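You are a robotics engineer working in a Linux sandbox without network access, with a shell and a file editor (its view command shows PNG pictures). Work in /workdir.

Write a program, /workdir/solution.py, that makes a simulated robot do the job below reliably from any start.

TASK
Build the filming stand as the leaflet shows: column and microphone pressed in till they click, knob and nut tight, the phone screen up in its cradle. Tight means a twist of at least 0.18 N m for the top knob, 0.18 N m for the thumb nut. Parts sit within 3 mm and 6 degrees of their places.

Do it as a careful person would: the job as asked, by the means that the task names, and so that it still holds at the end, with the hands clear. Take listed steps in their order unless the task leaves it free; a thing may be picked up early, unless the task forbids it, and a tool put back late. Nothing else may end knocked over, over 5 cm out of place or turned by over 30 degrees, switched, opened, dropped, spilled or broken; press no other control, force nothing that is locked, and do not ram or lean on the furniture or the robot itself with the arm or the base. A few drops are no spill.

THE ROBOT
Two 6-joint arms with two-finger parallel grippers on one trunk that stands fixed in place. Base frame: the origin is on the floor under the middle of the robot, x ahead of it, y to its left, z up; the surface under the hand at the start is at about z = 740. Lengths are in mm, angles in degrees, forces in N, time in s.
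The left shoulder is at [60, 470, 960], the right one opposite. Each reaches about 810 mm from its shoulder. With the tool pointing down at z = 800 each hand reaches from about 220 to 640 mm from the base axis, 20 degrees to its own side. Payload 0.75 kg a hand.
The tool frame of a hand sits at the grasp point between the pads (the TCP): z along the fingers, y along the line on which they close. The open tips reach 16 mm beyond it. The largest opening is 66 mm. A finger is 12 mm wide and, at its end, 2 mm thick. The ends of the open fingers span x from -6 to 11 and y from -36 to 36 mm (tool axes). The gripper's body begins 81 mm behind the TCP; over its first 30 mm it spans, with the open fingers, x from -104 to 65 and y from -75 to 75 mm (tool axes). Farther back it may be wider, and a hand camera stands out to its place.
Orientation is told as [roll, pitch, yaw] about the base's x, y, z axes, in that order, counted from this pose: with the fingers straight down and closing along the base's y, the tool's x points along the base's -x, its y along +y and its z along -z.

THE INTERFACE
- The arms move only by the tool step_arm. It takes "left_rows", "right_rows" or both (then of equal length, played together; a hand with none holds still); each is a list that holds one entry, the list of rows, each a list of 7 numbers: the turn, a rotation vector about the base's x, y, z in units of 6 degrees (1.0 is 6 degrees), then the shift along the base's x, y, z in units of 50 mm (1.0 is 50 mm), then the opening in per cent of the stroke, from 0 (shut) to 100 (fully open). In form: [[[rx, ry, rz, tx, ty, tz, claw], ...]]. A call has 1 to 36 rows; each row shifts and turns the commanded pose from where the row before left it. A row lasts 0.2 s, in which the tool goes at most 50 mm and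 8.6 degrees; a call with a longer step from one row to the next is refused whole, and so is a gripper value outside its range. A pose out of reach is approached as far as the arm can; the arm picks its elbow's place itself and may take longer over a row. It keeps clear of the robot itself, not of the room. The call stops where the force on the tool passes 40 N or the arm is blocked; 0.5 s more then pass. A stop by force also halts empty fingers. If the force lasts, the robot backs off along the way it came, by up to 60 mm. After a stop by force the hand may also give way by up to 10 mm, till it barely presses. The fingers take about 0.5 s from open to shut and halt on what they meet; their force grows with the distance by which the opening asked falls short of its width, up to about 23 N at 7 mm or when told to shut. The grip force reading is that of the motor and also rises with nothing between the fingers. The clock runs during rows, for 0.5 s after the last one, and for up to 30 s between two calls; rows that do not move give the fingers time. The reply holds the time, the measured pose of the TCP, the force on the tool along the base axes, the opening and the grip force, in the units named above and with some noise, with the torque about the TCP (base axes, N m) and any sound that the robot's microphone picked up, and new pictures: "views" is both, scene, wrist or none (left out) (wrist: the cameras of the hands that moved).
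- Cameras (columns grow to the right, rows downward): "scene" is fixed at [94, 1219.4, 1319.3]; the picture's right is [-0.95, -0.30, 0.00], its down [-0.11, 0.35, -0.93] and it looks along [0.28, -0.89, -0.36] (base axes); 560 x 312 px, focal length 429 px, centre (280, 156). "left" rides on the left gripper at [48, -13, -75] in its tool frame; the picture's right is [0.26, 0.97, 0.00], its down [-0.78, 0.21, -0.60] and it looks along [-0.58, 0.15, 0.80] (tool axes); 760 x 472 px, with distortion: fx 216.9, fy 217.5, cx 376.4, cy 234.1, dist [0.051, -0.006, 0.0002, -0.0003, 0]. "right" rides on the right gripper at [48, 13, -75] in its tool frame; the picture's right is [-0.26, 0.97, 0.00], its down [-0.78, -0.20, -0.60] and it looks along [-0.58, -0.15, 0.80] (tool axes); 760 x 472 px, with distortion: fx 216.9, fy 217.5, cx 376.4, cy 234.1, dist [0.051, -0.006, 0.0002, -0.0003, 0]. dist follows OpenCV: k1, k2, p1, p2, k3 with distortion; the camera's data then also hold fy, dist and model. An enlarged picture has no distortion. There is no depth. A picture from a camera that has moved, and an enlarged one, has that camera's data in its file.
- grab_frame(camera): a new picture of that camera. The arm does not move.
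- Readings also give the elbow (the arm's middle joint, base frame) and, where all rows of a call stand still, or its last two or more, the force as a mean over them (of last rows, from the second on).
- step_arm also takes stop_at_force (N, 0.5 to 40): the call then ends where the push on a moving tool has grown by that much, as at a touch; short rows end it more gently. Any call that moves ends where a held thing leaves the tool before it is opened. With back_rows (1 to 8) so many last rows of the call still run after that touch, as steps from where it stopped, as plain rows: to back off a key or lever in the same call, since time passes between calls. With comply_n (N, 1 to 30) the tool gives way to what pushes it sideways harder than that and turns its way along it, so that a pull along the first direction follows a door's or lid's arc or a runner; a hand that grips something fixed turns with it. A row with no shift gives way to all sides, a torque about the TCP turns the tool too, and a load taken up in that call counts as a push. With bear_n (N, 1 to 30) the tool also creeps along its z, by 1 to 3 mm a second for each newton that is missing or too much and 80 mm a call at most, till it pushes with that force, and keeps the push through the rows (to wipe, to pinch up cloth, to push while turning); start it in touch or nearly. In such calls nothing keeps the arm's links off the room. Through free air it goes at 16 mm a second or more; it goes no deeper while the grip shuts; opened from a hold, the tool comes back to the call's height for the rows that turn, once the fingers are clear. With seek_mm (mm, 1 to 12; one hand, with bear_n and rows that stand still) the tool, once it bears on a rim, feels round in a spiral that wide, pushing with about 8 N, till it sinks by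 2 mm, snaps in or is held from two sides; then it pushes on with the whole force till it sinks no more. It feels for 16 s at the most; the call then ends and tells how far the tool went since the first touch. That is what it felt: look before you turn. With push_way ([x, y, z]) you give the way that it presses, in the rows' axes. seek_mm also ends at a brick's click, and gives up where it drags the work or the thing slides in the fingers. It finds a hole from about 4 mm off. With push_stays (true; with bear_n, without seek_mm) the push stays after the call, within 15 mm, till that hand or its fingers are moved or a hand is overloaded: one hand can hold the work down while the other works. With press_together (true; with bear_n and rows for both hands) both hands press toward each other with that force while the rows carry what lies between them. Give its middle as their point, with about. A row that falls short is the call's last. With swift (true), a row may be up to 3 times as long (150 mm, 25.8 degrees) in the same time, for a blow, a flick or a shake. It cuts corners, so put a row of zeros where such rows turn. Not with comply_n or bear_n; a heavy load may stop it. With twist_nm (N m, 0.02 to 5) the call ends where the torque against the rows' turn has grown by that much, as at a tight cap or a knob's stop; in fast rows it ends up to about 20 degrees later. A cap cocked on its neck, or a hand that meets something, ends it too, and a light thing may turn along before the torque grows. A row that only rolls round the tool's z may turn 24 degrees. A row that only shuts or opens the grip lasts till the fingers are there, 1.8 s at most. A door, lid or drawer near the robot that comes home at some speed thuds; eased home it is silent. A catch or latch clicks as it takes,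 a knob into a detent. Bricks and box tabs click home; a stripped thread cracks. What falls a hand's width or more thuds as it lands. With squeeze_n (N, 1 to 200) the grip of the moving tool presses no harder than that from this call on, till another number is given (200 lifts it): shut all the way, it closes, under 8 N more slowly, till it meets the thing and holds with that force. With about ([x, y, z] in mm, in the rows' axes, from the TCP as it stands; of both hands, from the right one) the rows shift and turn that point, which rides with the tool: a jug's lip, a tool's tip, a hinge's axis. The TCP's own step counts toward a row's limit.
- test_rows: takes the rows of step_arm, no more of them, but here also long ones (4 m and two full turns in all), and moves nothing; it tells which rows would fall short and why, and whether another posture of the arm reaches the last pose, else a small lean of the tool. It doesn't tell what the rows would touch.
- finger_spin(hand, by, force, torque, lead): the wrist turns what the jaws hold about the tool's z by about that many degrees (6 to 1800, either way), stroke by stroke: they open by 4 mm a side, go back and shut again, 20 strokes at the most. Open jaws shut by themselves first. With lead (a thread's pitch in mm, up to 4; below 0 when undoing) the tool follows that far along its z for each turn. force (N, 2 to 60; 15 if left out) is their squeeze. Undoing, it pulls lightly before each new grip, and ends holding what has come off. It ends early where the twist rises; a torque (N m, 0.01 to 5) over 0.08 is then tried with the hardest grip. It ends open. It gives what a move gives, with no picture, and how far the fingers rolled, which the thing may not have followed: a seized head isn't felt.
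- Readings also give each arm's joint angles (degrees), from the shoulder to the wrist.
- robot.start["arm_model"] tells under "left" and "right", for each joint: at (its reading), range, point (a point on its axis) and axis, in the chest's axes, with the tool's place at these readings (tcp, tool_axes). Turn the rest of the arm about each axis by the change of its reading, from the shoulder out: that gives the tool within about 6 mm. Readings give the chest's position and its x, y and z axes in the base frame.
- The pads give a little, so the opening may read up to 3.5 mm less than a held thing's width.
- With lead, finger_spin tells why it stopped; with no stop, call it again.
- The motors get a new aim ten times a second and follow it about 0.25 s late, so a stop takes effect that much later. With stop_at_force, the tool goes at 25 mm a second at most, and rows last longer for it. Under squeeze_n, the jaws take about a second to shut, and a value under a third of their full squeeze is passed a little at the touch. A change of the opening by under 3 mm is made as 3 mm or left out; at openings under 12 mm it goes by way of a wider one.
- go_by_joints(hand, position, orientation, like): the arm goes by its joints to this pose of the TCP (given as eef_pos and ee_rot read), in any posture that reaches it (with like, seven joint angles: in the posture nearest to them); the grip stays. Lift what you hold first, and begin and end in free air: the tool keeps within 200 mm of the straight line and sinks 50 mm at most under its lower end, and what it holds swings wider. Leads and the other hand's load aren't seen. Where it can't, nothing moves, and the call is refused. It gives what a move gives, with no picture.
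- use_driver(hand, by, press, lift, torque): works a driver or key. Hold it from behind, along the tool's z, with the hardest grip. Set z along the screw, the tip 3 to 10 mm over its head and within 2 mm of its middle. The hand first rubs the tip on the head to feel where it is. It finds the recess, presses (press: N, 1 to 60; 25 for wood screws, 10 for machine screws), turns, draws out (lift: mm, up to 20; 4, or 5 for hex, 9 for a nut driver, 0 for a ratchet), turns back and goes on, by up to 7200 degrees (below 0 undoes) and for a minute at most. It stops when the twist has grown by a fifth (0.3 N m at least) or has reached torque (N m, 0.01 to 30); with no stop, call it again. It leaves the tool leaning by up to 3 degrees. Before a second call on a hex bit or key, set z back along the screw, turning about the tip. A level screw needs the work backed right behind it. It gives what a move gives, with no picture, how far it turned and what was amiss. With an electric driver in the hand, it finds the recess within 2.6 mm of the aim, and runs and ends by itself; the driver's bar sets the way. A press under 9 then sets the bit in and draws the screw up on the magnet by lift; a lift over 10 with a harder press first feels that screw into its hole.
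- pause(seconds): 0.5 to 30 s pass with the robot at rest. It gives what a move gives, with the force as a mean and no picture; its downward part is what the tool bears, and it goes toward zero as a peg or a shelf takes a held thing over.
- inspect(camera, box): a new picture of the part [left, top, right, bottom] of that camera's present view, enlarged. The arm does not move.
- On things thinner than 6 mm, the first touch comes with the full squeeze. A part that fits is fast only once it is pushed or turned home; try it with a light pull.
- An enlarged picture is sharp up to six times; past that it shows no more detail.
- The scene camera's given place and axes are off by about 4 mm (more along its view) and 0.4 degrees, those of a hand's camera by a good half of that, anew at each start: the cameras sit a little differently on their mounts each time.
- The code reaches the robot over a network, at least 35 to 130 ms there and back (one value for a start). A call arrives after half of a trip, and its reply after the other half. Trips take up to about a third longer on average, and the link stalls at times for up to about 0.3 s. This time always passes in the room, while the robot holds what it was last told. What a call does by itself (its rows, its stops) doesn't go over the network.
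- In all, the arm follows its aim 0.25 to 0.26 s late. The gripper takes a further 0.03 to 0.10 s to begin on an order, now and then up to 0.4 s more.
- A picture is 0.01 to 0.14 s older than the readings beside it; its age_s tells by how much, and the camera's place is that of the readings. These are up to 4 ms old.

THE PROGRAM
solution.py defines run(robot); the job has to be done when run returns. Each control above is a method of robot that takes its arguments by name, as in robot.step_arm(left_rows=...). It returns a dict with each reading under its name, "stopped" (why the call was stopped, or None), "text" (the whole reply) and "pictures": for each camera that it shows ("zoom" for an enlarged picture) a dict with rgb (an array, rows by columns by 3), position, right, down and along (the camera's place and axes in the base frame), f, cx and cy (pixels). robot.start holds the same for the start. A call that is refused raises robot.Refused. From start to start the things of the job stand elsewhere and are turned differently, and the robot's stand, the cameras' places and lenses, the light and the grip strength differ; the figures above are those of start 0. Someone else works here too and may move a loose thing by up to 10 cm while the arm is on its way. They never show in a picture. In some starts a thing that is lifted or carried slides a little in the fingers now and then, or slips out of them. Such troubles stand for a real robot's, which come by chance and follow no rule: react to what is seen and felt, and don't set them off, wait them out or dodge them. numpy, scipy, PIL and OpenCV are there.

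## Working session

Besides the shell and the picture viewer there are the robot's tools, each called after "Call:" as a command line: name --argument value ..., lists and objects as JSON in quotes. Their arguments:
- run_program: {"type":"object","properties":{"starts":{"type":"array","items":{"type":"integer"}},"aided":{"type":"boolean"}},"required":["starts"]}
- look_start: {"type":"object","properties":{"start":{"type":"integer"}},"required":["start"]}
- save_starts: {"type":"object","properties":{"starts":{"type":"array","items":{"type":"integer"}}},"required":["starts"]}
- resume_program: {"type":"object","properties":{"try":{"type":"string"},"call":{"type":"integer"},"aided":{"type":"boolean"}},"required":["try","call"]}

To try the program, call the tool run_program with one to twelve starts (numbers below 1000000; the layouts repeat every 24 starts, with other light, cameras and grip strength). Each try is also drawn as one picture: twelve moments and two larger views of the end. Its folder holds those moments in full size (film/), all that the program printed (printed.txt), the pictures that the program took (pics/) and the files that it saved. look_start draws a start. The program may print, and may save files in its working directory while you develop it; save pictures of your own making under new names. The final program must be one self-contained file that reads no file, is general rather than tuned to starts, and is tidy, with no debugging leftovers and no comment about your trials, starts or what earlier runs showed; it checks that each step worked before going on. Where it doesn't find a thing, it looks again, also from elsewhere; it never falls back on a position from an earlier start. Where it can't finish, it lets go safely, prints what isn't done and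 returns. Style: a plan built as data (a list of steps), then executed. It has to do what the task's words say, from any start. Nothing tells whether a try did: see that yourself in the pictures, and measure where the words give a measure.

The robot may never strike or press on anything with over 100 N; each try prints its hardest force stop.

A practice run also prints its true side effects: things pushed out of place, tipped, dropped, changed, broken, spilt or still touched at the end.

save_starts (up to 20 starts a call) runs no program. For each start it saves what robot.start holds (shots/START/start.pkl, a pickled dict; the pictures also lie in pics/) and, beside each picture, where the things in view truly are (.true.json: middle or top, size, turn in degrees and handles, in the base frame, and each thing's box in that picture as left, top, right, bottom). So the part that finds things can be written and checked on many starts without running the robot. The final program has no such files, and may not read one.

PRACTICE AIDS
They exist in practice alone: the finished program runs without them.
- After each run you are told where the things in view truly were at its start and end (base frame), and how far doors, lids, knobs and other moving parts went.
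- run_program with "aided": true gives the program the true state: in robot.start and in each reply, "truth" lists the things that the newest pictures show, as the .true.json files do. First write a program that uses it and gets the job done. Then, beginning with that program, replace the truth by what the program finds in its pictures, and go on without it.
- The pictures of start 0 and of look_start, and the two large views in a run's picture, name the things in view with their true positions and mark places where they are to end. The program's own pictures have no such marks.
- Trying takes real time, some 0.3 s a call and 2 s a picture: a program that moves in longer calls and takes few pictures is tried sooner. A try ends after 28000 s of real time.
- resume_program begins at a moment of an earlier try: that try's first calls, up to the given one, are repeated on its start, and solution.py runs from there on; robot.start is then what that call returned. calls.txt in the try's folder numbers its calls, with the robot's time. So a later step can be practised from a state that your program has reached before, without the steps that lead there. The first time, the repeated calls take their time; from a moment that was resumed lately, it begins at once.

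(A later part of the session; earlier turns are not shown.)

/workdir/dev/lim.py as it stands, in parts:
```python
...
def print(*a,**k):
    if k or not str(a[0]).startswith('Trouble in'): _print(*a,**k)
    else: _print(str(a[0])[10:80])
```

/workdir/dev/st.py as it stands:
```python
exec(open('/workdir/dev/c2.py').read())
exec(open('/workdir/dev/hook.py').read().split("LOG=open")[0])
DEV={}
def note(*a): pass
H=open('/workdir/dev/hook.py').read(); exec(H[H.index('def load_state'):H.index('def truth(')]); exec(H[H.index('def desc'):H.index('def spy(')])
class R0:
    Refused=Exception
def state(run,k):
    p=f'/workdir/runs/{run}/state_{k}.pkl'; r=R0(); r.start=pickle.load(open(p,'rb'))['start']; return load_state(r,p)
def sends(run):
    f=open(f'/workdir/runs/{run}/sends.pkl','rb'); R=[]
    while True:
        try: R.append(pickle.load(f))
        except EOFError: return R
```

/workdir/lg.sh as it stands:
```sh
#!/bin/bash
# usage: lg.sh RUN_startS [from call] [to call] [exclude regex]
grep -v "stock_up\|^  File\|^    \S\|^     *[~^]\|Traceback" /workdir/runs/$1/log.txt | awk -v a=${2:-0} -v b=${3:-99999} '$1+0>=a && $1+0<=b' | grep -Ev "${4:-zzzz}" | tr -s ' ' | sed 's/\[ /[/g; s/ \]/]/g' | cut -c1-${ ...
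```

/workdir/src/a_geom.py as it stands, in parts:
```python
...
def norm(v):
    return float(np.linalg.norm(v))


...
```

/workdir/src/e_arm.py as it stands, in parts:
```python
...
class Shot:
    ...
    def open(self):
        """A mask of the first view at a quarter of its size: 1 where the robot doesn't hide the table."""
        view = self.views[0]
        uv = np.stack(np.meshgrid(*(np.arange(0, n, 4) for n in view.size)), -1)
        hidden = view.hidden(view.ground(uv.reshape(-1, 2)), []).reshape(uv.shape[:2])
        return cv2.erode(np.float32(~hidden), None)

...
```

```bash
cd /workdir && cat > dev/x18.py <<'E'
import sys,re,glob
for d in sorted(glob.glob('runs/%s_start*'%sys.argv[1])):
    rows=[];head=None
    def flush(end):
        global rows
        if head and rows:
            print(d[9:],head[:50],'n',len(rows),'idle miss',rows[min(4,len(rows)-1)][1],'->',end[:60])
            print('    ',' '.join('%s:%s(%.0f,w%s)'%(r[3],r[4],r[5],r[2]) for r in rows[-int(sys.argv[2]):] if len(r)>3))
        rows=[]
    for l in open(d+'/log.txt'):
        l=re.sub(' +',' ',l).replace('[ ','[').replace(' ]',']').strip(); w=l.split(' ')
        if len(w)<3: continue
        if w[2]=='TURN': flush('?'); head=' '.join(w[3:8]); rows=[]
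        elif w[2]=='stroke' and head:
            g=re.findall(r'\[(.*?)\]',l); rows.append([w[3],g[1],w[-1][:4]])
        elif w[2]=='screw' and rows:
            import numpy as np
            m=np.array(rows[-1][1].split(),float)[:2]; m0=np.median([np.array(r[1].split(),float)[:2] for r in rows[2:]],0)
            rows[-1]+=[w[3][:4],w[4],np.linalg.norm(m-m0)]
        elif w[2] in('TROUBLE','GAUGE') and head: flush(' '.join(w[2:])); head=None
E
python3 dev/x18.py 031 9
```

```text
start0 r51u az5 c17 75 l45^ n 34 idle miss 2.5 -0.9 0.7 0. -0.6 -0.4 -> GAUGE [0.02 0.26 -0.18 0.29 0.02 0.01]
     -0.2:-0.05(0,w30.9) -0.4:-0.00(0,w30.7) -0.7:-0.03(0,w30.2) -0.9:0.03(1,w30.0) -1.2:0.06(0,w30.0) -1.5:0.17(0,w30.0) -1.7:0.30(3,w30.7) -2.0:0.35(2,w30.7) -2.2:0.34(3,w30.7)
start0 l60u az-62 c84 50 r45^ n 51 idle miss -0.3 -2. 0.7 -0.3 -0.6 -0.6 -> GAUGE [0.57 0.05 0.47 0.11 -0.08 -0.]
     0.29:0.01(0,w24.9) 0.12:-0.01(0,w24.6) -0.0:0.33(0,w24.1) -0.2:0.14(0,w24.2) -0.4:0.10(0,w24.9) -0.5:0.07(0,w24.9) -0.7:0.14(1,w25.1) -0.9:0.08(1,w25.1) -1.1:0.09(1,w25.1)
start1 r16u az-24 c19 105 l45u n 28 idle miss -1. 1. 0.7 -0.3 -0.2 0.7 -> TROUBLE the knob doesn't get tight
     -0.3:0.02(0,w30.8) -0.7:0.01(0,w30.8) -1.1:0.07(0,w30.8) -1.4:0.21(2,w29.5) -1.8:0.58(4,w29.8) -2.2:-0.06(13,w26.3) -2.5:-0.11(13,w26.1) -2.9:-0.09(13,w26.1) -3.2:-0.14(13,w26.1)
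start1 r40u az-16 c25 105 l45u n 5 idle miss 8.2 -3.8 0.3 -0.7 -0.4 1.1 -> GAUGE [-0.3 0.15 0.09 0.03 -0.09 -0.]
     -0.3:0.50(0,w28.9) -0.7:0.34(0,w28.6) -1.1:0.28(1,w28.7)
start1 r40u az-26 c38 75 l45u n 44 idle miss -0.6 0.9 0.3 0.2 0.7 0.1 -> TROUBLE the nut doesn't get tight
     -1.0:0.01(6,w23.9) -1.3:0.10(10,w23.4) -1.6:0.03(16,w19.9) -1.8:0.00(15,w19.9) -2.1:-0.09(15,w19.8) -2.3:-0.05(15,w19.9) -2.6:-0.05(15,w19.5) -2.9:-0.14(15,w20.2) -3.1:-0.06(14,w20.3)
start1 r30u az-19 c48 105 l45u n 2 idle miss -0.9 1.7 -1.2 0.1 0.1 0.1 -> TROUBLE the right arm was stopped (stopped in row 19 (right 
     
start1 r50u az-33 c34 50 l45u n 20 idle miss 4.2 -5.1 -0.1 0. 0.1 0. -> TROUBLE the nut doesn't get tight
     -1.6:0.00(1,w23.8) -1.8:0.02(1,w23.8) -2.0:-0.02(1,w23.8) -2.1:-0.02(1,w23.9) -2.3:0.04(1,w23.8) -2.5:0.01(1,w23.9) -2.7:0.03(1,w24.1) -2.8:0.04(1,w23.8) -3.0:0.02(1,w23.8)
start1 r35u az-29 c76 75 l60u n 6 idle miss 0.7 -1.3 -0. -0.4 0.3 1. -> GAUGE [0.4 0.57 -0.12 -0.06 0.06 -0.]
     -0.5:0.29(0,w24.6) -0.8:0.36(0,w24.4) -1.0:0.34(3,w24.8) -1.3:0.33(2,w24.8)
start13 l55u az-69 c30 50 r45^ n 50 idle miss 0.5 0.2 1.1 -0.6 0. 0.2 -> GAUGE [0.13 -0.14 -0.04 0.01 0.35 -0.02]
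     -0.4:-0.04(1,w30.9) -0.6:-0.03(0,w29.8) -0.7:0.04(0,w30.8) -0.9:0.11(0,w30.1) -1.1:0.22(1,w29.8) -1.3:0.23(0,w29.7) -1.4:0.37(1,w29.8) -1.6:0.36(0,w29.7) -1.8:0.47(1,w29.8)
start2 l35u az-94 c31 105 r45^ n 25 idle miss 1.8 1. -0.8 -0. 0.5 1.1 -> GAUGE [-0.9 0.22 1.35 0.17 0.3 -0.43]
     0.61:-0.00(1,w31.1) 0.25:0.01(0,w30.7) -0.1:0.03(0,w30.3) -0.4:0.01(0,w30.0) -0.8:0.01(0,w29.6) -1.2:0.06(1,w30.0) -1.5:0.29(1,w30.7) -1.9:0.38(1,w30.7) -2.3:0.40(1,w30.7)
start2 l45u az-97 c24 75 r45^ n 6 idle miss 0.8 1.2 -0.7 0.2 0.9 1.1 -> GAUGE [0.02 -0.01 -0.28 0.43 -0.05 0.02]
     -0.4:0.43(0,w31.1) -0.7:0.44(0,w31.1) -0.9:0.37(1,w31.1) -1.2:0.38(0,w31.1)
start2 l40u az-77 c56 75 r45^ n 34 idle miss -0.5 -1.1 -0.3 -0.1 -0.4 -0.2 -> GAUGE [0.46 0.18 0.07 0.46 -0.61 -0.1]
     1.17:0.02(1,w24.1) 0.91:-0.05(1,w24.1) 0.65:0.02(1,w24.1) 0.39:0.02(1,w24.1) 0.13:-0.01(1,w24.1) -0.1:0.15(1,w24.1) -0.3:0.25(1,w24.8) -0.6:0.25(1,w24.8) -0.9:0.28(0,w24.8)
start3 r30u az-14 c24 105 l45^ n 24 idle miss 0.8 0.3 0.1 -0.3 -0.3 0.6 -> GAUGE [0.05 0.1 0.07 0.24 -0.13 0.]
     1.46:0.01(1,w30.6) 1.10:-0.00(0,w30.9) 0.73:-0.06(0,w30.9) 0.37:-0.01(1,w30.9) 0.00:-0.03(0,w30.9) -0.3:-0.03(0,w30.9) -0.7:0.08(0,w30.3) -1.0:0.18(2,w29.9) -1.4:0.41(1,w30.9)
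start3 r40u az-7 c57 105 l30^ n 21 idle miss -2.4 2.2 0.1 0.4 -0.2 0.5 -> TROUBLE the right arm can't reach that far
     3.72:0.01(1,w24.1) 3.27:0.07(2,w24.1) 2.90:0.02(0,w23.8) 2.54:0.03(2,w24.1) 2.17:-0.04(1,w24.1) 1.81:-0.04(2,w24.1) 1.44:0.00(2,w24.1) 0.95:-0.02(2,w24.1)
start3 r45u az-11 c51 75 l30^ n 9 idle miss -0.2 0.6 0.1 0.4 0.1 0.1 -> GAUGE [0.24 0.25 0.3 -0.29 0.39 -0.]
     0.58:0.03(0,w24.1) 0.32:0.03(0,w24.1) 0.06:-0.01(0,w24.1) -0.2:0.16(1,w24.8) -0.4:0.15(1,w24.8) -0.7:0.13(1,w25.2) -0.9:0.18(2,w25.2)
start4 r41u az-16 c33 105 l30^ n 25 idle miss 0.8 0.2 -0.5 -0.2 0.3 0.8 -> GAUGE [-0.07 -0.12 0.14 0.08 0.08 0.]
     0.98:0.01(1,w29.6) 0.61:0.02(1,w29.6) 0.25:-0.02(0,w29.9) -0.1:-0.03(0,w30.2) -0.4:-0.00(0,w30.4) -0.8:0.08(1,w30.7) -1.2:0.15(2,w30.7) -1.5:0.19(8,w29.1) -1.9:0.19(8,w29.1)
start4 r45u az3 c59 75 l45^ n 33 idle miss 0.2 0.4 -1. 0.5 -0.1 -0.1 -> TROUBLE the right arm was stopped (stopped in row 18 (right 
     1.69:-0.02(1,w23.9) 1.43:-0.03(1,w23.9) 1.17:-0.03(1,w23.9) 0.91:-0.01(1,w23.9) 0.65:0.01(1,w23.9) 0.39:0.00(0,w23.9) 0.13:0.01(0,w23.9) -0.1:0.30(2,w24.4) -0.3:0.03(10,w22.4)
start4 r50u az-3 c46 50 l30^ n 9 idle miss 7.4 -3.9 0.4 -0.1 -0.4 0.4 -> GAUGE [0.19 0.31 0.28 -0.06 0.05 0.]
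     -0.0:0.25(0,w23.9) -0.2:-0.03(2,w23.9) -0.3:0.27(2,w23.4) -0.5:0.19(4,w23.9) -0.7:0.26(1,w23.4) -0.9:0.18(1,w23.4) -1.0:0.22(0,w23.4)
start5 l45u az-94 c35 105 r45^ n 24 idle miss 0.5 -1.8 1.1 -0.6 0.6 1.4 -> GAUGE [-0.02 -0.02 -0.14 -0.08 0.43 -0.]
     1.84:-0.01(1,w30.5) 1.48:-0.02(1,w30.2) 1.11:-0.00(1,w29.7) 0.75:0.00(1,w29.7) 0.38:-0.01(1,w30.2) 0.02:0.02(1,w30.2) -0.3:0.12(1,w30.5) -0.7:0.19(1,w30.5) -1.0:0.50(4,w30.0)
start6 l50u az-94 c30 105 r45^ n 5 idle miss 12.5 4.8 0.8 -1.3 -0.6 0.4 -> TROUBLE the left arm was stopped (stopped in row 27 (left ha
     6.47:0.01(0,w29.7) 6.11:0.03(3,w29.8) 5.74:0.03(8,w29.7)
start6 r45u az0 c34 75 l30^ n 28 idle miss 1.6 0. 0.4 -0.1 0. 0.5 -> GAUGE [0. -0.06 0.01 0.07 0.17 -0.]
     0.16:-0.01(0,w30.1) -0.1:0.01(0,w30.1) -0.3:0.01(0,w30.4) -0.6:-0.02(0,w30.8) -0.8:0.03(0,w30.8) -1.1:0.10(0,w30.9) -1.4:0.23(0,w29.8) -1.6:0.12(1,w30.8) -1.9:0.22(1,w30.8)
start6 r55u az8 c76 75 l30^ n 36 idle miss 1. 0.5 0. 0.5 0.1 -0.7 -> GAUGE [-0.17 0.24 0.3 -0.07 -0.04 -0.]
     1.19:0.03(0,w24.1) 0.93:-0.01(0,w24.0) 0.67:-0.02(1,w24.1) 0.41:-0.00(0,w24.1) 0.15:0.03(0,w25.1) -0.1:0.20(0,w25.1) -0.3:0.21(0,w25.1) -0.6:0.20(1,w25.1) -0.9:0.22(1,w25.1)
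start7 r46u az-14 c30 105 l60u n 25 idle miss 2.3 -1.6 1.5 -0.5 0. 0.7 -> GAUGE [0. 0.05 -0.39 0.23 0.03 -0.]
     0.76:0.04(0,w30.7) 0.40:0.02(1,w30.3) 0.03:0.01(0,w30.0) -0.3:0.04(1,w29.6) -0.7:-0.01(1,w30.0) -1.0:0.02(1,w30.0) -1.4:0.25(0,w30.3) -1.7:0.32(1,w31.1) -2.1:0.40(9,w27.0)
start7 r45u az-0 c41 50 l60u n 52 idle miss -0.4 -1. 0.6 0.3 -0.4 -0.4 -> GAUGE [0.52 0.4 0.07 -0.13 0.03 -0.]
     0.42:-0.01(1,w24.1) 0.25:0.06(1,w24.4) 0.07:0.34(3,w24.4) -0.1:0.06(7,w21.8) -0.2:0.15(8,w21.8) -0.4:0.16(8,w21.8) -0.6:0.16(7,w21.8) -0.7:0.17(8,w21.8) -0.9:0.12(9,w21.8)
start8 l50u az-85 c32 75 r45^ n 35 idle miss 0.8 -0.3 -0.2 0.6 -0.1 -0.2 -> GAUGE [-0.13 -0.02 -0.24 0. 0.56 -0.]
     0.51:0.03(0,w30.4) 0.25:0.02(0,w30.6) -0.0:-0.03(0,w30.8) -0.2:0.05(0,w30.8) -0.5:0.08(1,w30.8) -0.7:0.23(1,w29.6) -1.0:0.13(2,w30.2) -1.3:0.06(2,w30.2) -1.5:0.14(2,w30.2)
start8 l55u az-62 c78 50 r30^ n 54 idle miss -0.4 -0.9 -0.1 -0.1 -0.3 -0.4 -> GAUGE [0.34 -0.09 0.36 0.12 -0.17 -0.]
     0.01:0.02(1,w23.9) -0.1:0.04(1,w24.9) -0.3:0.05(1,w23.9) -0.5:0.30(1,w24.7) -0.6:0.27(1,w24.5) -0.8:0.24(1,w24.5) -1.0:0.29(1,w24.5) -1.2:0.36(1,w24.1) -1.3:0.32(1,w24.1)
start9 r40u az-6 c28 105 l45^ n 24 idle miss 1.3 -1.5 0.4 -0. -0.1 -0. -> GAUGE [0.3 -1.03 -1.46 0.67 0.13 0.01]
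     1.36:-0.01(1,w29.8) 0.99:0.04(0,w29.8) 0.63:0.01(0,w30.0) 0.26:-0.01(1,w30.0) -0.1:-0.01(0,w30.2) -0.4:-0.04(1,w30.5) -0.8:0.10(1,w30.5) -1.1:0.24(0,w30.8) -1.5:0.40(10,w29.5)
start9 r45u az12 c56 75 l30^ n 35 idle miss -1. -0. 0.2 0.1 -0.1 0.2 -> TROUBLE the right arm was stopped (stopped in row 12 (right 
     1.35:0.00(0,w24.2) 1.09:-0.04(1,w24.0) 0.83:0.00(0,w24.0) 0.57:-0.01(0,w24.0) 0.31:0.05(1,w24.0) 0.05:-0.01(1,w25.0) -0.2:0.31(2,w24.0) -0.4:0.07(9,w22.5) -0.7:0.21(16,w20.5)
start9 l45u az-83 c56 75 r30^ n 8 idle miss 0.6 -2.3 0.4 -0.4 0.4 0.7 -> GAUGE [-1.8 5.39 6.1 -0.19 0.12 -6.32]
     -0.2:0.38(0,w24.5) -0.4:0.06(0,w24.0) -0.7:0.39(2,w24.2) -0.9:0.07(1,w22.0) -1.2:0.23(2,w21.5) -1.5:0.21(2,w21.2)
start9 r50u az-4 c45 50 l30^ n 10 idle miss 8.6 -4.4 -0.2 0.3 -0.5 -0.1 -> GAUGE [0.46 0.57 0.04 -0.13 0.24 -0.01]
     -0.2:0.36(0,w24.0) -0.4:0.31(0,w24.0) -0.5:0.10(7,w22.5) -0.7:0.05(4,w22.5) -0.9:0.09(0,w24.2) -1.1:0.30(0,w24.5) -1.2:0.01(0,w24.2) -1.4:0.18(5,w22.5)
```

```bash
cd /workdir && cat dev/x11.py | head -30; python3 dev/x11.py 031 2>&1 | cut -c1-220 | head -40; cat runs/031_start6/printed.txt | head -40; ls runs/031_start6 | head -30
```

```text
import sys,os; sys.path.insert(0,'dev')
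from st import *
np.set_printoptions(precision=1,suppress=True,linewidth=200)
for s in (0,1,2,3,4,5,6,7,8,9,13):
    run='031_start%d'%s; S=sends(run); row=[]
    def st(k):
        p=f'runs/{run}/state_{k}.pkl'
        if os.path.exists(p):
            d=pickle.load(open(p,'rb')); return d['things'][d['built'][0]][1],d['calls']
    for k in (10,16):
        a,b=st(k),st(k+1)
        if a and b:
            R=[r for r in S if a[1]<r['call']<b[1] and 'stroke' in r['who'] and len(r['aims'])>3]
            q=np.array([r['q'] for r in R[:6]])
            row+=[k,R[0]['side'][0],'elbow',q[:,2].min().round(),'q5',q[:,4].min().round(),'drift',gap(a[0],b[0])[[0,1,5]]]
    last=max(k for k in range(20) if st(k)); print(s,*row,'| total',gap(st(0)[0],st(last)[0])[[0,1,5]])
0 10 r elbow 32.0 q5 60.0 drift [-3.  -0.4 -0.2] 16 l elbow 37.0 q5 38.0 drift [ 0.4 -1.6  0.4] | total [ 1.3 -0.4 -2. ]
1 10 r elbow 47.0 q5 80.0 drift [-2.8  3.  -0.9] 16 r elbow 42.0 q5 43.0 drift [-1.8  3.8  0.2] | total [-1.8  8.2 -1.6]
2 10 l elbow 45.0 q5 77.0 drift [-2.4 -0.6 -0.8] 16 l elbow 35.0 q5 69.0 drift [-0.1 -1.6  0.4] | total [-0.7 -1.  -1.9]
3 10 r elbow 47.0 q5 68.0 drift [-1.7 -0.2  0.1] 16 r elbow 38.0 q5 74.0 drift [2.7 2.9 4.1] | total [1.8 4.6 1.6]
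4 10 r elbow 37.0 q5 68.0 drift [-2.8  0.9  0.5] 16 r elbow 43.0 q5 63.0 drift [1.  0.2 0.8] | total [ 1.1  3.9 -3. ]
5 10 l elbow 29.0 q5 72.0 drift [-1.4 -1.9 -0.5] | total [ 1.5 -2.6 -0.3]
6 10 l elbow 32.0 q5 68.0 drift [ 17.3  14.3 -14.3] 16 r elbow 32.0 q5 52.0 drift [-1.4 -0.8  0.9] | total [ 19.8  17.  -16. ]
7 10 r elbow 43.0 q5 73.0 drift [-3.5  0.3 -0.4] 16 r elbow 35.0 q5 49.0 drift [-0.4 -0.1 -0.5] | total [-0.8 -0.4 -1.8]
8 10 l elbow 39.0 q5 50.0 drift [-1.8 -0.8 -0.2] 16 l elbow 31.0 q5 42.0 drift [ 1.8 -2.4 -0.4] | total [ 4.4 -2.2 -4.3]
9 10 r elbow 41.0 q5 69.0 drift [-0.9 -0.5  1.1] 16 r elbow 44.0 q5 58.0 drift [ 4.4 -1.3 -0.5] | total [ 8.3 -3.  -5.6]
13 10 l elbow 37.0 q5 38.0 drift [-2.2 -0.6 -1.2] | total [ 2.1  0.2 -0. ]
 'tighten knob': the left arm was stopped (stopped in row 27 (left han
 'fit lamp': the right arm was stopped (stopped in row 7 (right hand):
 'fit cradle': the cradle is not between the fingers
DONE
calls.txt
film
film.png
fits
log.txt
pics
printed.txt
sends.pkl
solution.py
state_0.pkl
state_1.pkl
state_10.pkl
state_11.pkl
state_12.pkl
state_13.pkl
state_14.pkl
state_15.pkl
state_16.pkl
state_17.pkl
state_18.pkl
state_19.pkl
state_2.pkl
state_3.pkl
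state_4.pkl
state_5.pkl
state_6.pkl
state_7.pkl
state_8.pkl
state_9.pkl
```

```bash
cd /workdir && cat > dev/x19.py <<'E'
import sys,re,glob,collections
T=collections.defaultdict(list)
for d in sorted(glob.glob('runs/%s_start*'%sys.argv[1])):
    part=None;cur=[]
    for l in open(d+'/log.txt'):
        l=re.sub(' +',' ',l).replace('[ ','[').replace(' ]',']').strip(); w=l.split(' ')
        if len(w)<3: continue
        if w[2]=='choose': part=w[4]; cur=[]; T[part].append((d[14:],cur))
        elif w[2]=='enter': cur.append(('d' if w[4]=='None' else 'L')+'%.1f'%float(w[w.index('sank')+1]))
        elif w[2]=='TROUBLE' and part: cur.append('T')
for p,v in T.items():
    print(p,' | '.join('%s: %s'%(s,' '.join(c)) for s,c in v if c and (len(c)>1 or len(sys.argv)>2)), ' [first try: %d]'%sum(len(c)==1 and c[0]!='T' for s,c in v))
E
python3 dev/x19.py 031; W=150 ./lg.sh 031_start0 360 470 "try|fit[0-9]|grip|  >" | head -50
```

```text
column 2: L1.5 L6.4 | 3: L0.7 L7.2 | 8: L-1.9 L-1.4 d-1.2 L-1.4 L3.4 | 9: L0.9 L0.8 d1.0 L2.3 T  [first try: 7]
microphone 5: L1.0 L7.5  [first try: 10]
short 1: d1.2 L7.2 | 13: d0.3 L7.0 | 2: d0.9 L1.1 L4.4 | 7: d0.2 L3.5  [first try: 7]
yoke 0: d-0.4 L9.0 | 0: d-1.0 L0.5 L4.4 | 13: d0.9 L-0.8 L5.5 | 2: d0.2 L12.8 | 4: d-4.0 L-4.1 L-1.2 d-2.5 L-2.5 L-2.5 d-0.5 L2.4 | 5: d-0.2 L-3.5 L9.8 | 7: d-0.1 L7.8 | 8: d0.7 L-0.7 L2.8 | 9: d-2.2 L1.2 L5.8  [first try: 3]
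long 0: d0.2 L5.1 | 1: d-0.3 L8.1 | 4: d0.3 L-2.5 L-0.5 d-0.2 L2.0 L5.7 | 5: d0.5 L4.8 | 6: d-1.0 L5.6 | 7: d-0.3 L2.5 | 9: d0.0 L6.2  [first try: 4]
boom 0: d1.0 L1.6 L0.2 d0.5 L1.0 T T | 0: d-0.3 L1.9 L2.1 d5.3 | 13: d0.1 L1.6 T | 2: d0.9 L3.5 | 3: d1.4 L1.5 L-0.8 d1.2 L6.8 | 4: d-1.4 L7.1 | 5: d0.8 L0.1 L2.7 | 6: d-0.1 L3.0 | 7: d1.2 L5.7 | 8: d0.3 L-0.3 L8.7 | 9: d0.4 L1.6 L7.4  [first try: 2]
washer 1: d1.8 L3.2 | 3: d2.1 L10.0 | 5: d1.8 L7.6  [first try: 8]
knob 1: d0.7 L0.6 L6.2 T | 13: d0.9 L5.6 | 2: d5.0 T | 5: d-0.5 L5.0 | 6: d5.0 T  [first try: 6]
lamp 13: L8.3 T T T T T T T | 5: L1.0 L0.6 d1.6 L6.7 | 5: T T T T T T T | 8: L1.0 L1.1 d2.2  [first try: 17]
weight 4: d0.9 L0.2 L2.2 | 4: d1.0 L1.0 L0.5 d5.9 | 9: T T T T T T T T T  [first try: 16]
nut 0: d2.1 L8.3 | 1: d0.3 L8.5 T T T | 3: d4.4 T | 4: d2.4 T | 6: d5.2 T | 9: d4.3 T T  [first try: 3]
cradle 1: T T T T T T T  [first try: 8]
phone 0: d-0.4 L5.7 | 2: d0.9 L5.8 | 7: d-0.0 L5.8  [first try: 5]
 371 625 enter 0 None sank 1.01 [1.29 0.63 12.39 -0.15 -0.63 0.16]
 378 633 dipped [2.25 2.33 14.14 -4.9 4.52 0.22] 13.40
 379 634 drawn [-0.91 -0.18 12.18 -5.07 4.75 0.45]
 380 637 enter 1 [0.71 0.71 0.] sank 1.65 [-0.47 0.15 11.75 -0.24 0.07 0.28]
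 388 646 dipped [-1.37 1.38 13.51 -5.07 -5.01 0.11] 13.40
 389 647 drawn [0.59 -0.69 13.41 -5.15 -4.81 0.57]
 390 650 enter 2 [-0.71 0.71 0.] sank 0.18 [0.57 -1. 13.22 -0.3 -0.35 -0.21]
 395 655 enter 3 None sank 0.46 [0.53 -1.14 12.94 0.14 -1.04 -0.23]
 401 661 dipped [-1.14 -1.35 13.52 4.81 -5.26 0.24] 13.40
 402 662 drawn [0.01 -0.95 12.9 4.93 -4.95 -0.71]
 403 665 enter 4 [-0.71 -0.71 0.] sank 0.96 [0.42 -0.66 12.44 0.16 -0.86 -0.23]
 407 668 TROUBLE the left arm can't reach that far
 408 669 TROUBLE the left arm can't reach that far
 443 736 rss 435
 444 736 choose ===== boom [-211. 430. 297.] l5u az-12 c0 | l43^ az-1 c41 [-39. 0. 11.] True
 458 776 enter 0 None sank -0.27 [-0.1 -0.62 13.67 -0.31 -0.7 -0.05]
 464 782 dipped [1.56 0.41 13.55 -5.11 4.48 -0.18] 13.40
 465 783 drawn [-0.64 0.22 11.7 -5.11 4.76 0.34]
 466 786 enter 1 [0.71 0.71 0.] sank 1.89 [-0.57 -0.21 11.51 -0.36 0.02 0.01]
```

```bash
cd /workdir && cat dev/ed.py; cat dev/st.py; cat dev/x16.py | head -40; sed -n 1,140p src/a_geom.py | grep -E "^def |^class |^    def |^[A-Z]|^import|^from"; sed -n 140,301p src/a_geom.py | grep -E -A1 "^def |^class |^    def "
```

```text
def sub(path,a,b,n=1):
    path='/workdir/src/'+path if '/' not in path else path
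    s=open(path).read(); assert a in s,(path,a); open(path,'w').write(s.replace(a,b) if n==0 else s.replace(a,b,n))
def cut(path,a,b,new):
    path='/workdir/src/'+path if '/' not in path else path
    s=open(path).read(); i=s.index(a); j=s.index(b,i+1) if b else len(s); open(path,'w').write(s[:i]+new+s[j:])
exec(open('/workdir/dev/c2.py').read())
exec(open('/workdir/dev/hook.py').read().split("LOG=open")[0])
DEV={}
def note(*a): pass
H=open('/workdir/dev/hook.py').read(); exec(H[H.index('def load_state'):H.index('def truth(')]); exec(H[H.index('def desc'):H.index('def spy(')])
class R0:
    Refused=Exception
def state(run,k):
    p=f'/workdir/runs/{run}/state_{k}.pkl'; r=R0(); r.start=pickle.load(open(p,'rb'))['start']; return load_state(r,p)
def sends(run):
    f=open(f'/workdir/runs/{run}/sends.pkl','rb'); R=[]
    while True:
        try: R.append(pickle.load(f))
        except EOFError: return R
import sys,os; sys.path.insert(0,'dev')
from st import *
np.set_printoptions(precision=1,suppress=True,linewidth=200)
b=state('031_start10',0); room=b.room; col=room.loose('column')[0]
print(col.world)
for z in range(0,220,15):
    p=apply(col.world,np.array([0,0,z]))
    d=sorted((round(float(x.shape.distance(apply(inv(x.world),p[None]),80)[0])),x.name) for x in room.standing if x is not col)[:2]
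    print(z,p,d)
print(room.lift_for(col))
for p in b.picks(room,col):
    print(np.isfinite(p.bounds).any(1).sum(),len(p.bounds),np.sort(p.costs)[:5])
import re
from contextlib import suppress
from copy import copy
from dataclasses import dataclass
from functools import cache, cached_property, lru_cache
import cv2
import numpy as np
from scipy.optimize import minimize
from scipy.spatial import ConvexHull, cKDTree
from scipy.spatial.transform import Rotation
X, Y, Z = np.eye(3)
DOWN = np.diag([-1.0, 1.0, -1.0, 1.0])
def unit(v):
def norm(v):
def turn(vector):
def turn_of(T):
def pose(p=(0, 0, 0), R=None):
def spin(axis, angles):
def inv(T):
def apply(T, points):
def shifted(T, by):
def nudged(T, step):
def gap(A, B):
def between(A, B, count):
def yaw_of(T):
def tilt_of(T):
def wrap(angle, period=360.0):
def aimed(azimuth, tilt):
STEP, LINE = 0, 1
def rect(x0, x1, y0, y1, z):
def square(width, z, x=0.0, y=0.0):
def circle(radius, z, x=0.0, y=0.0, n=24):
class Shape:
    def __init__(self, spacing=1.0, halo=-0.35, berth=0.0):
    def count(self, length):
    def _edges(self, points, tangents, kind):
    def line(self, a, b, kind=STEP):
        a, b = np.array(a, float), np.array(b, float)
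--
    def loop(self, corners, kind=STEP):
        for a, b in zip(corners, list(corners[1:]) + [corners[0]]):
--
    def ring(self, radius, z, x=0.0, y=0.0):
        rim = circle(1, 0, n=max(20, self.count(6.3 * radius)))
--
    def solid(self, corners):
        self.corners.append(np.array(corners, float))
--
    def prism(self, bottom, top, foot=True):
        self.solid(list(bottom) + list(top)).loop(top)
--
    def box(self, x0, x1, y0, y1, z0, z1, foot=True):
        return self.prism(rect(x0, x1, y0, y1, z0), rect(x0, x1, y0, y1, z1), foot)
--
    def post(self, width, z0, z1, x=0.0, y=0.0, foot=True):
        return self.prism(square(width, z0, x, y), square(width, z1, x, y), foot)
--
    def lathe(self, profile, rings=(), x=0.0, y=0.0):
        """A convex turned body; profile holds (radius, z), rings the entries that are sharp edges."""
--
    def rod(self, radius, z0, z1, x=0.0, y=0.0, rings=(0, 1)):
        return self.lathe([(radius, z0), (radius, z1)], rings, x, y)
--
    def planes(self):
        """For each solid: its faces (n, d with n.x + d < 0 inside), its middle and its half size."""
--
    def hull(self):
        corners = np.vstack(self.corners)
--
    def middle(self):
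        return (self.hull.min(0) + self.hull.max(0)) / 2
--
    def radius(self):
        return np.linalg.norm(self.hull - self.middle, axis=1).max()
--
    def skin(self):
        """Points all over the surface, the corners and edges first."""
--
    def outline(self, eye):
        """Edge points, tangents and kinds for an eye at this place in the shape's own frame."""
--
    def hides(self, points, eye, grow):
        """Which of the points (own frame) lie behind or in a solid that is grown by so much."""
--
    def distance(self, points, cap):
        """About how far each point (own frame) lies outside the solids, cap at the most."""
--
def clearance(movers, obstacles, cap):
    """How near shapes come to the obstacles (cap at the most); movers holds each shape with its many poses."""
```

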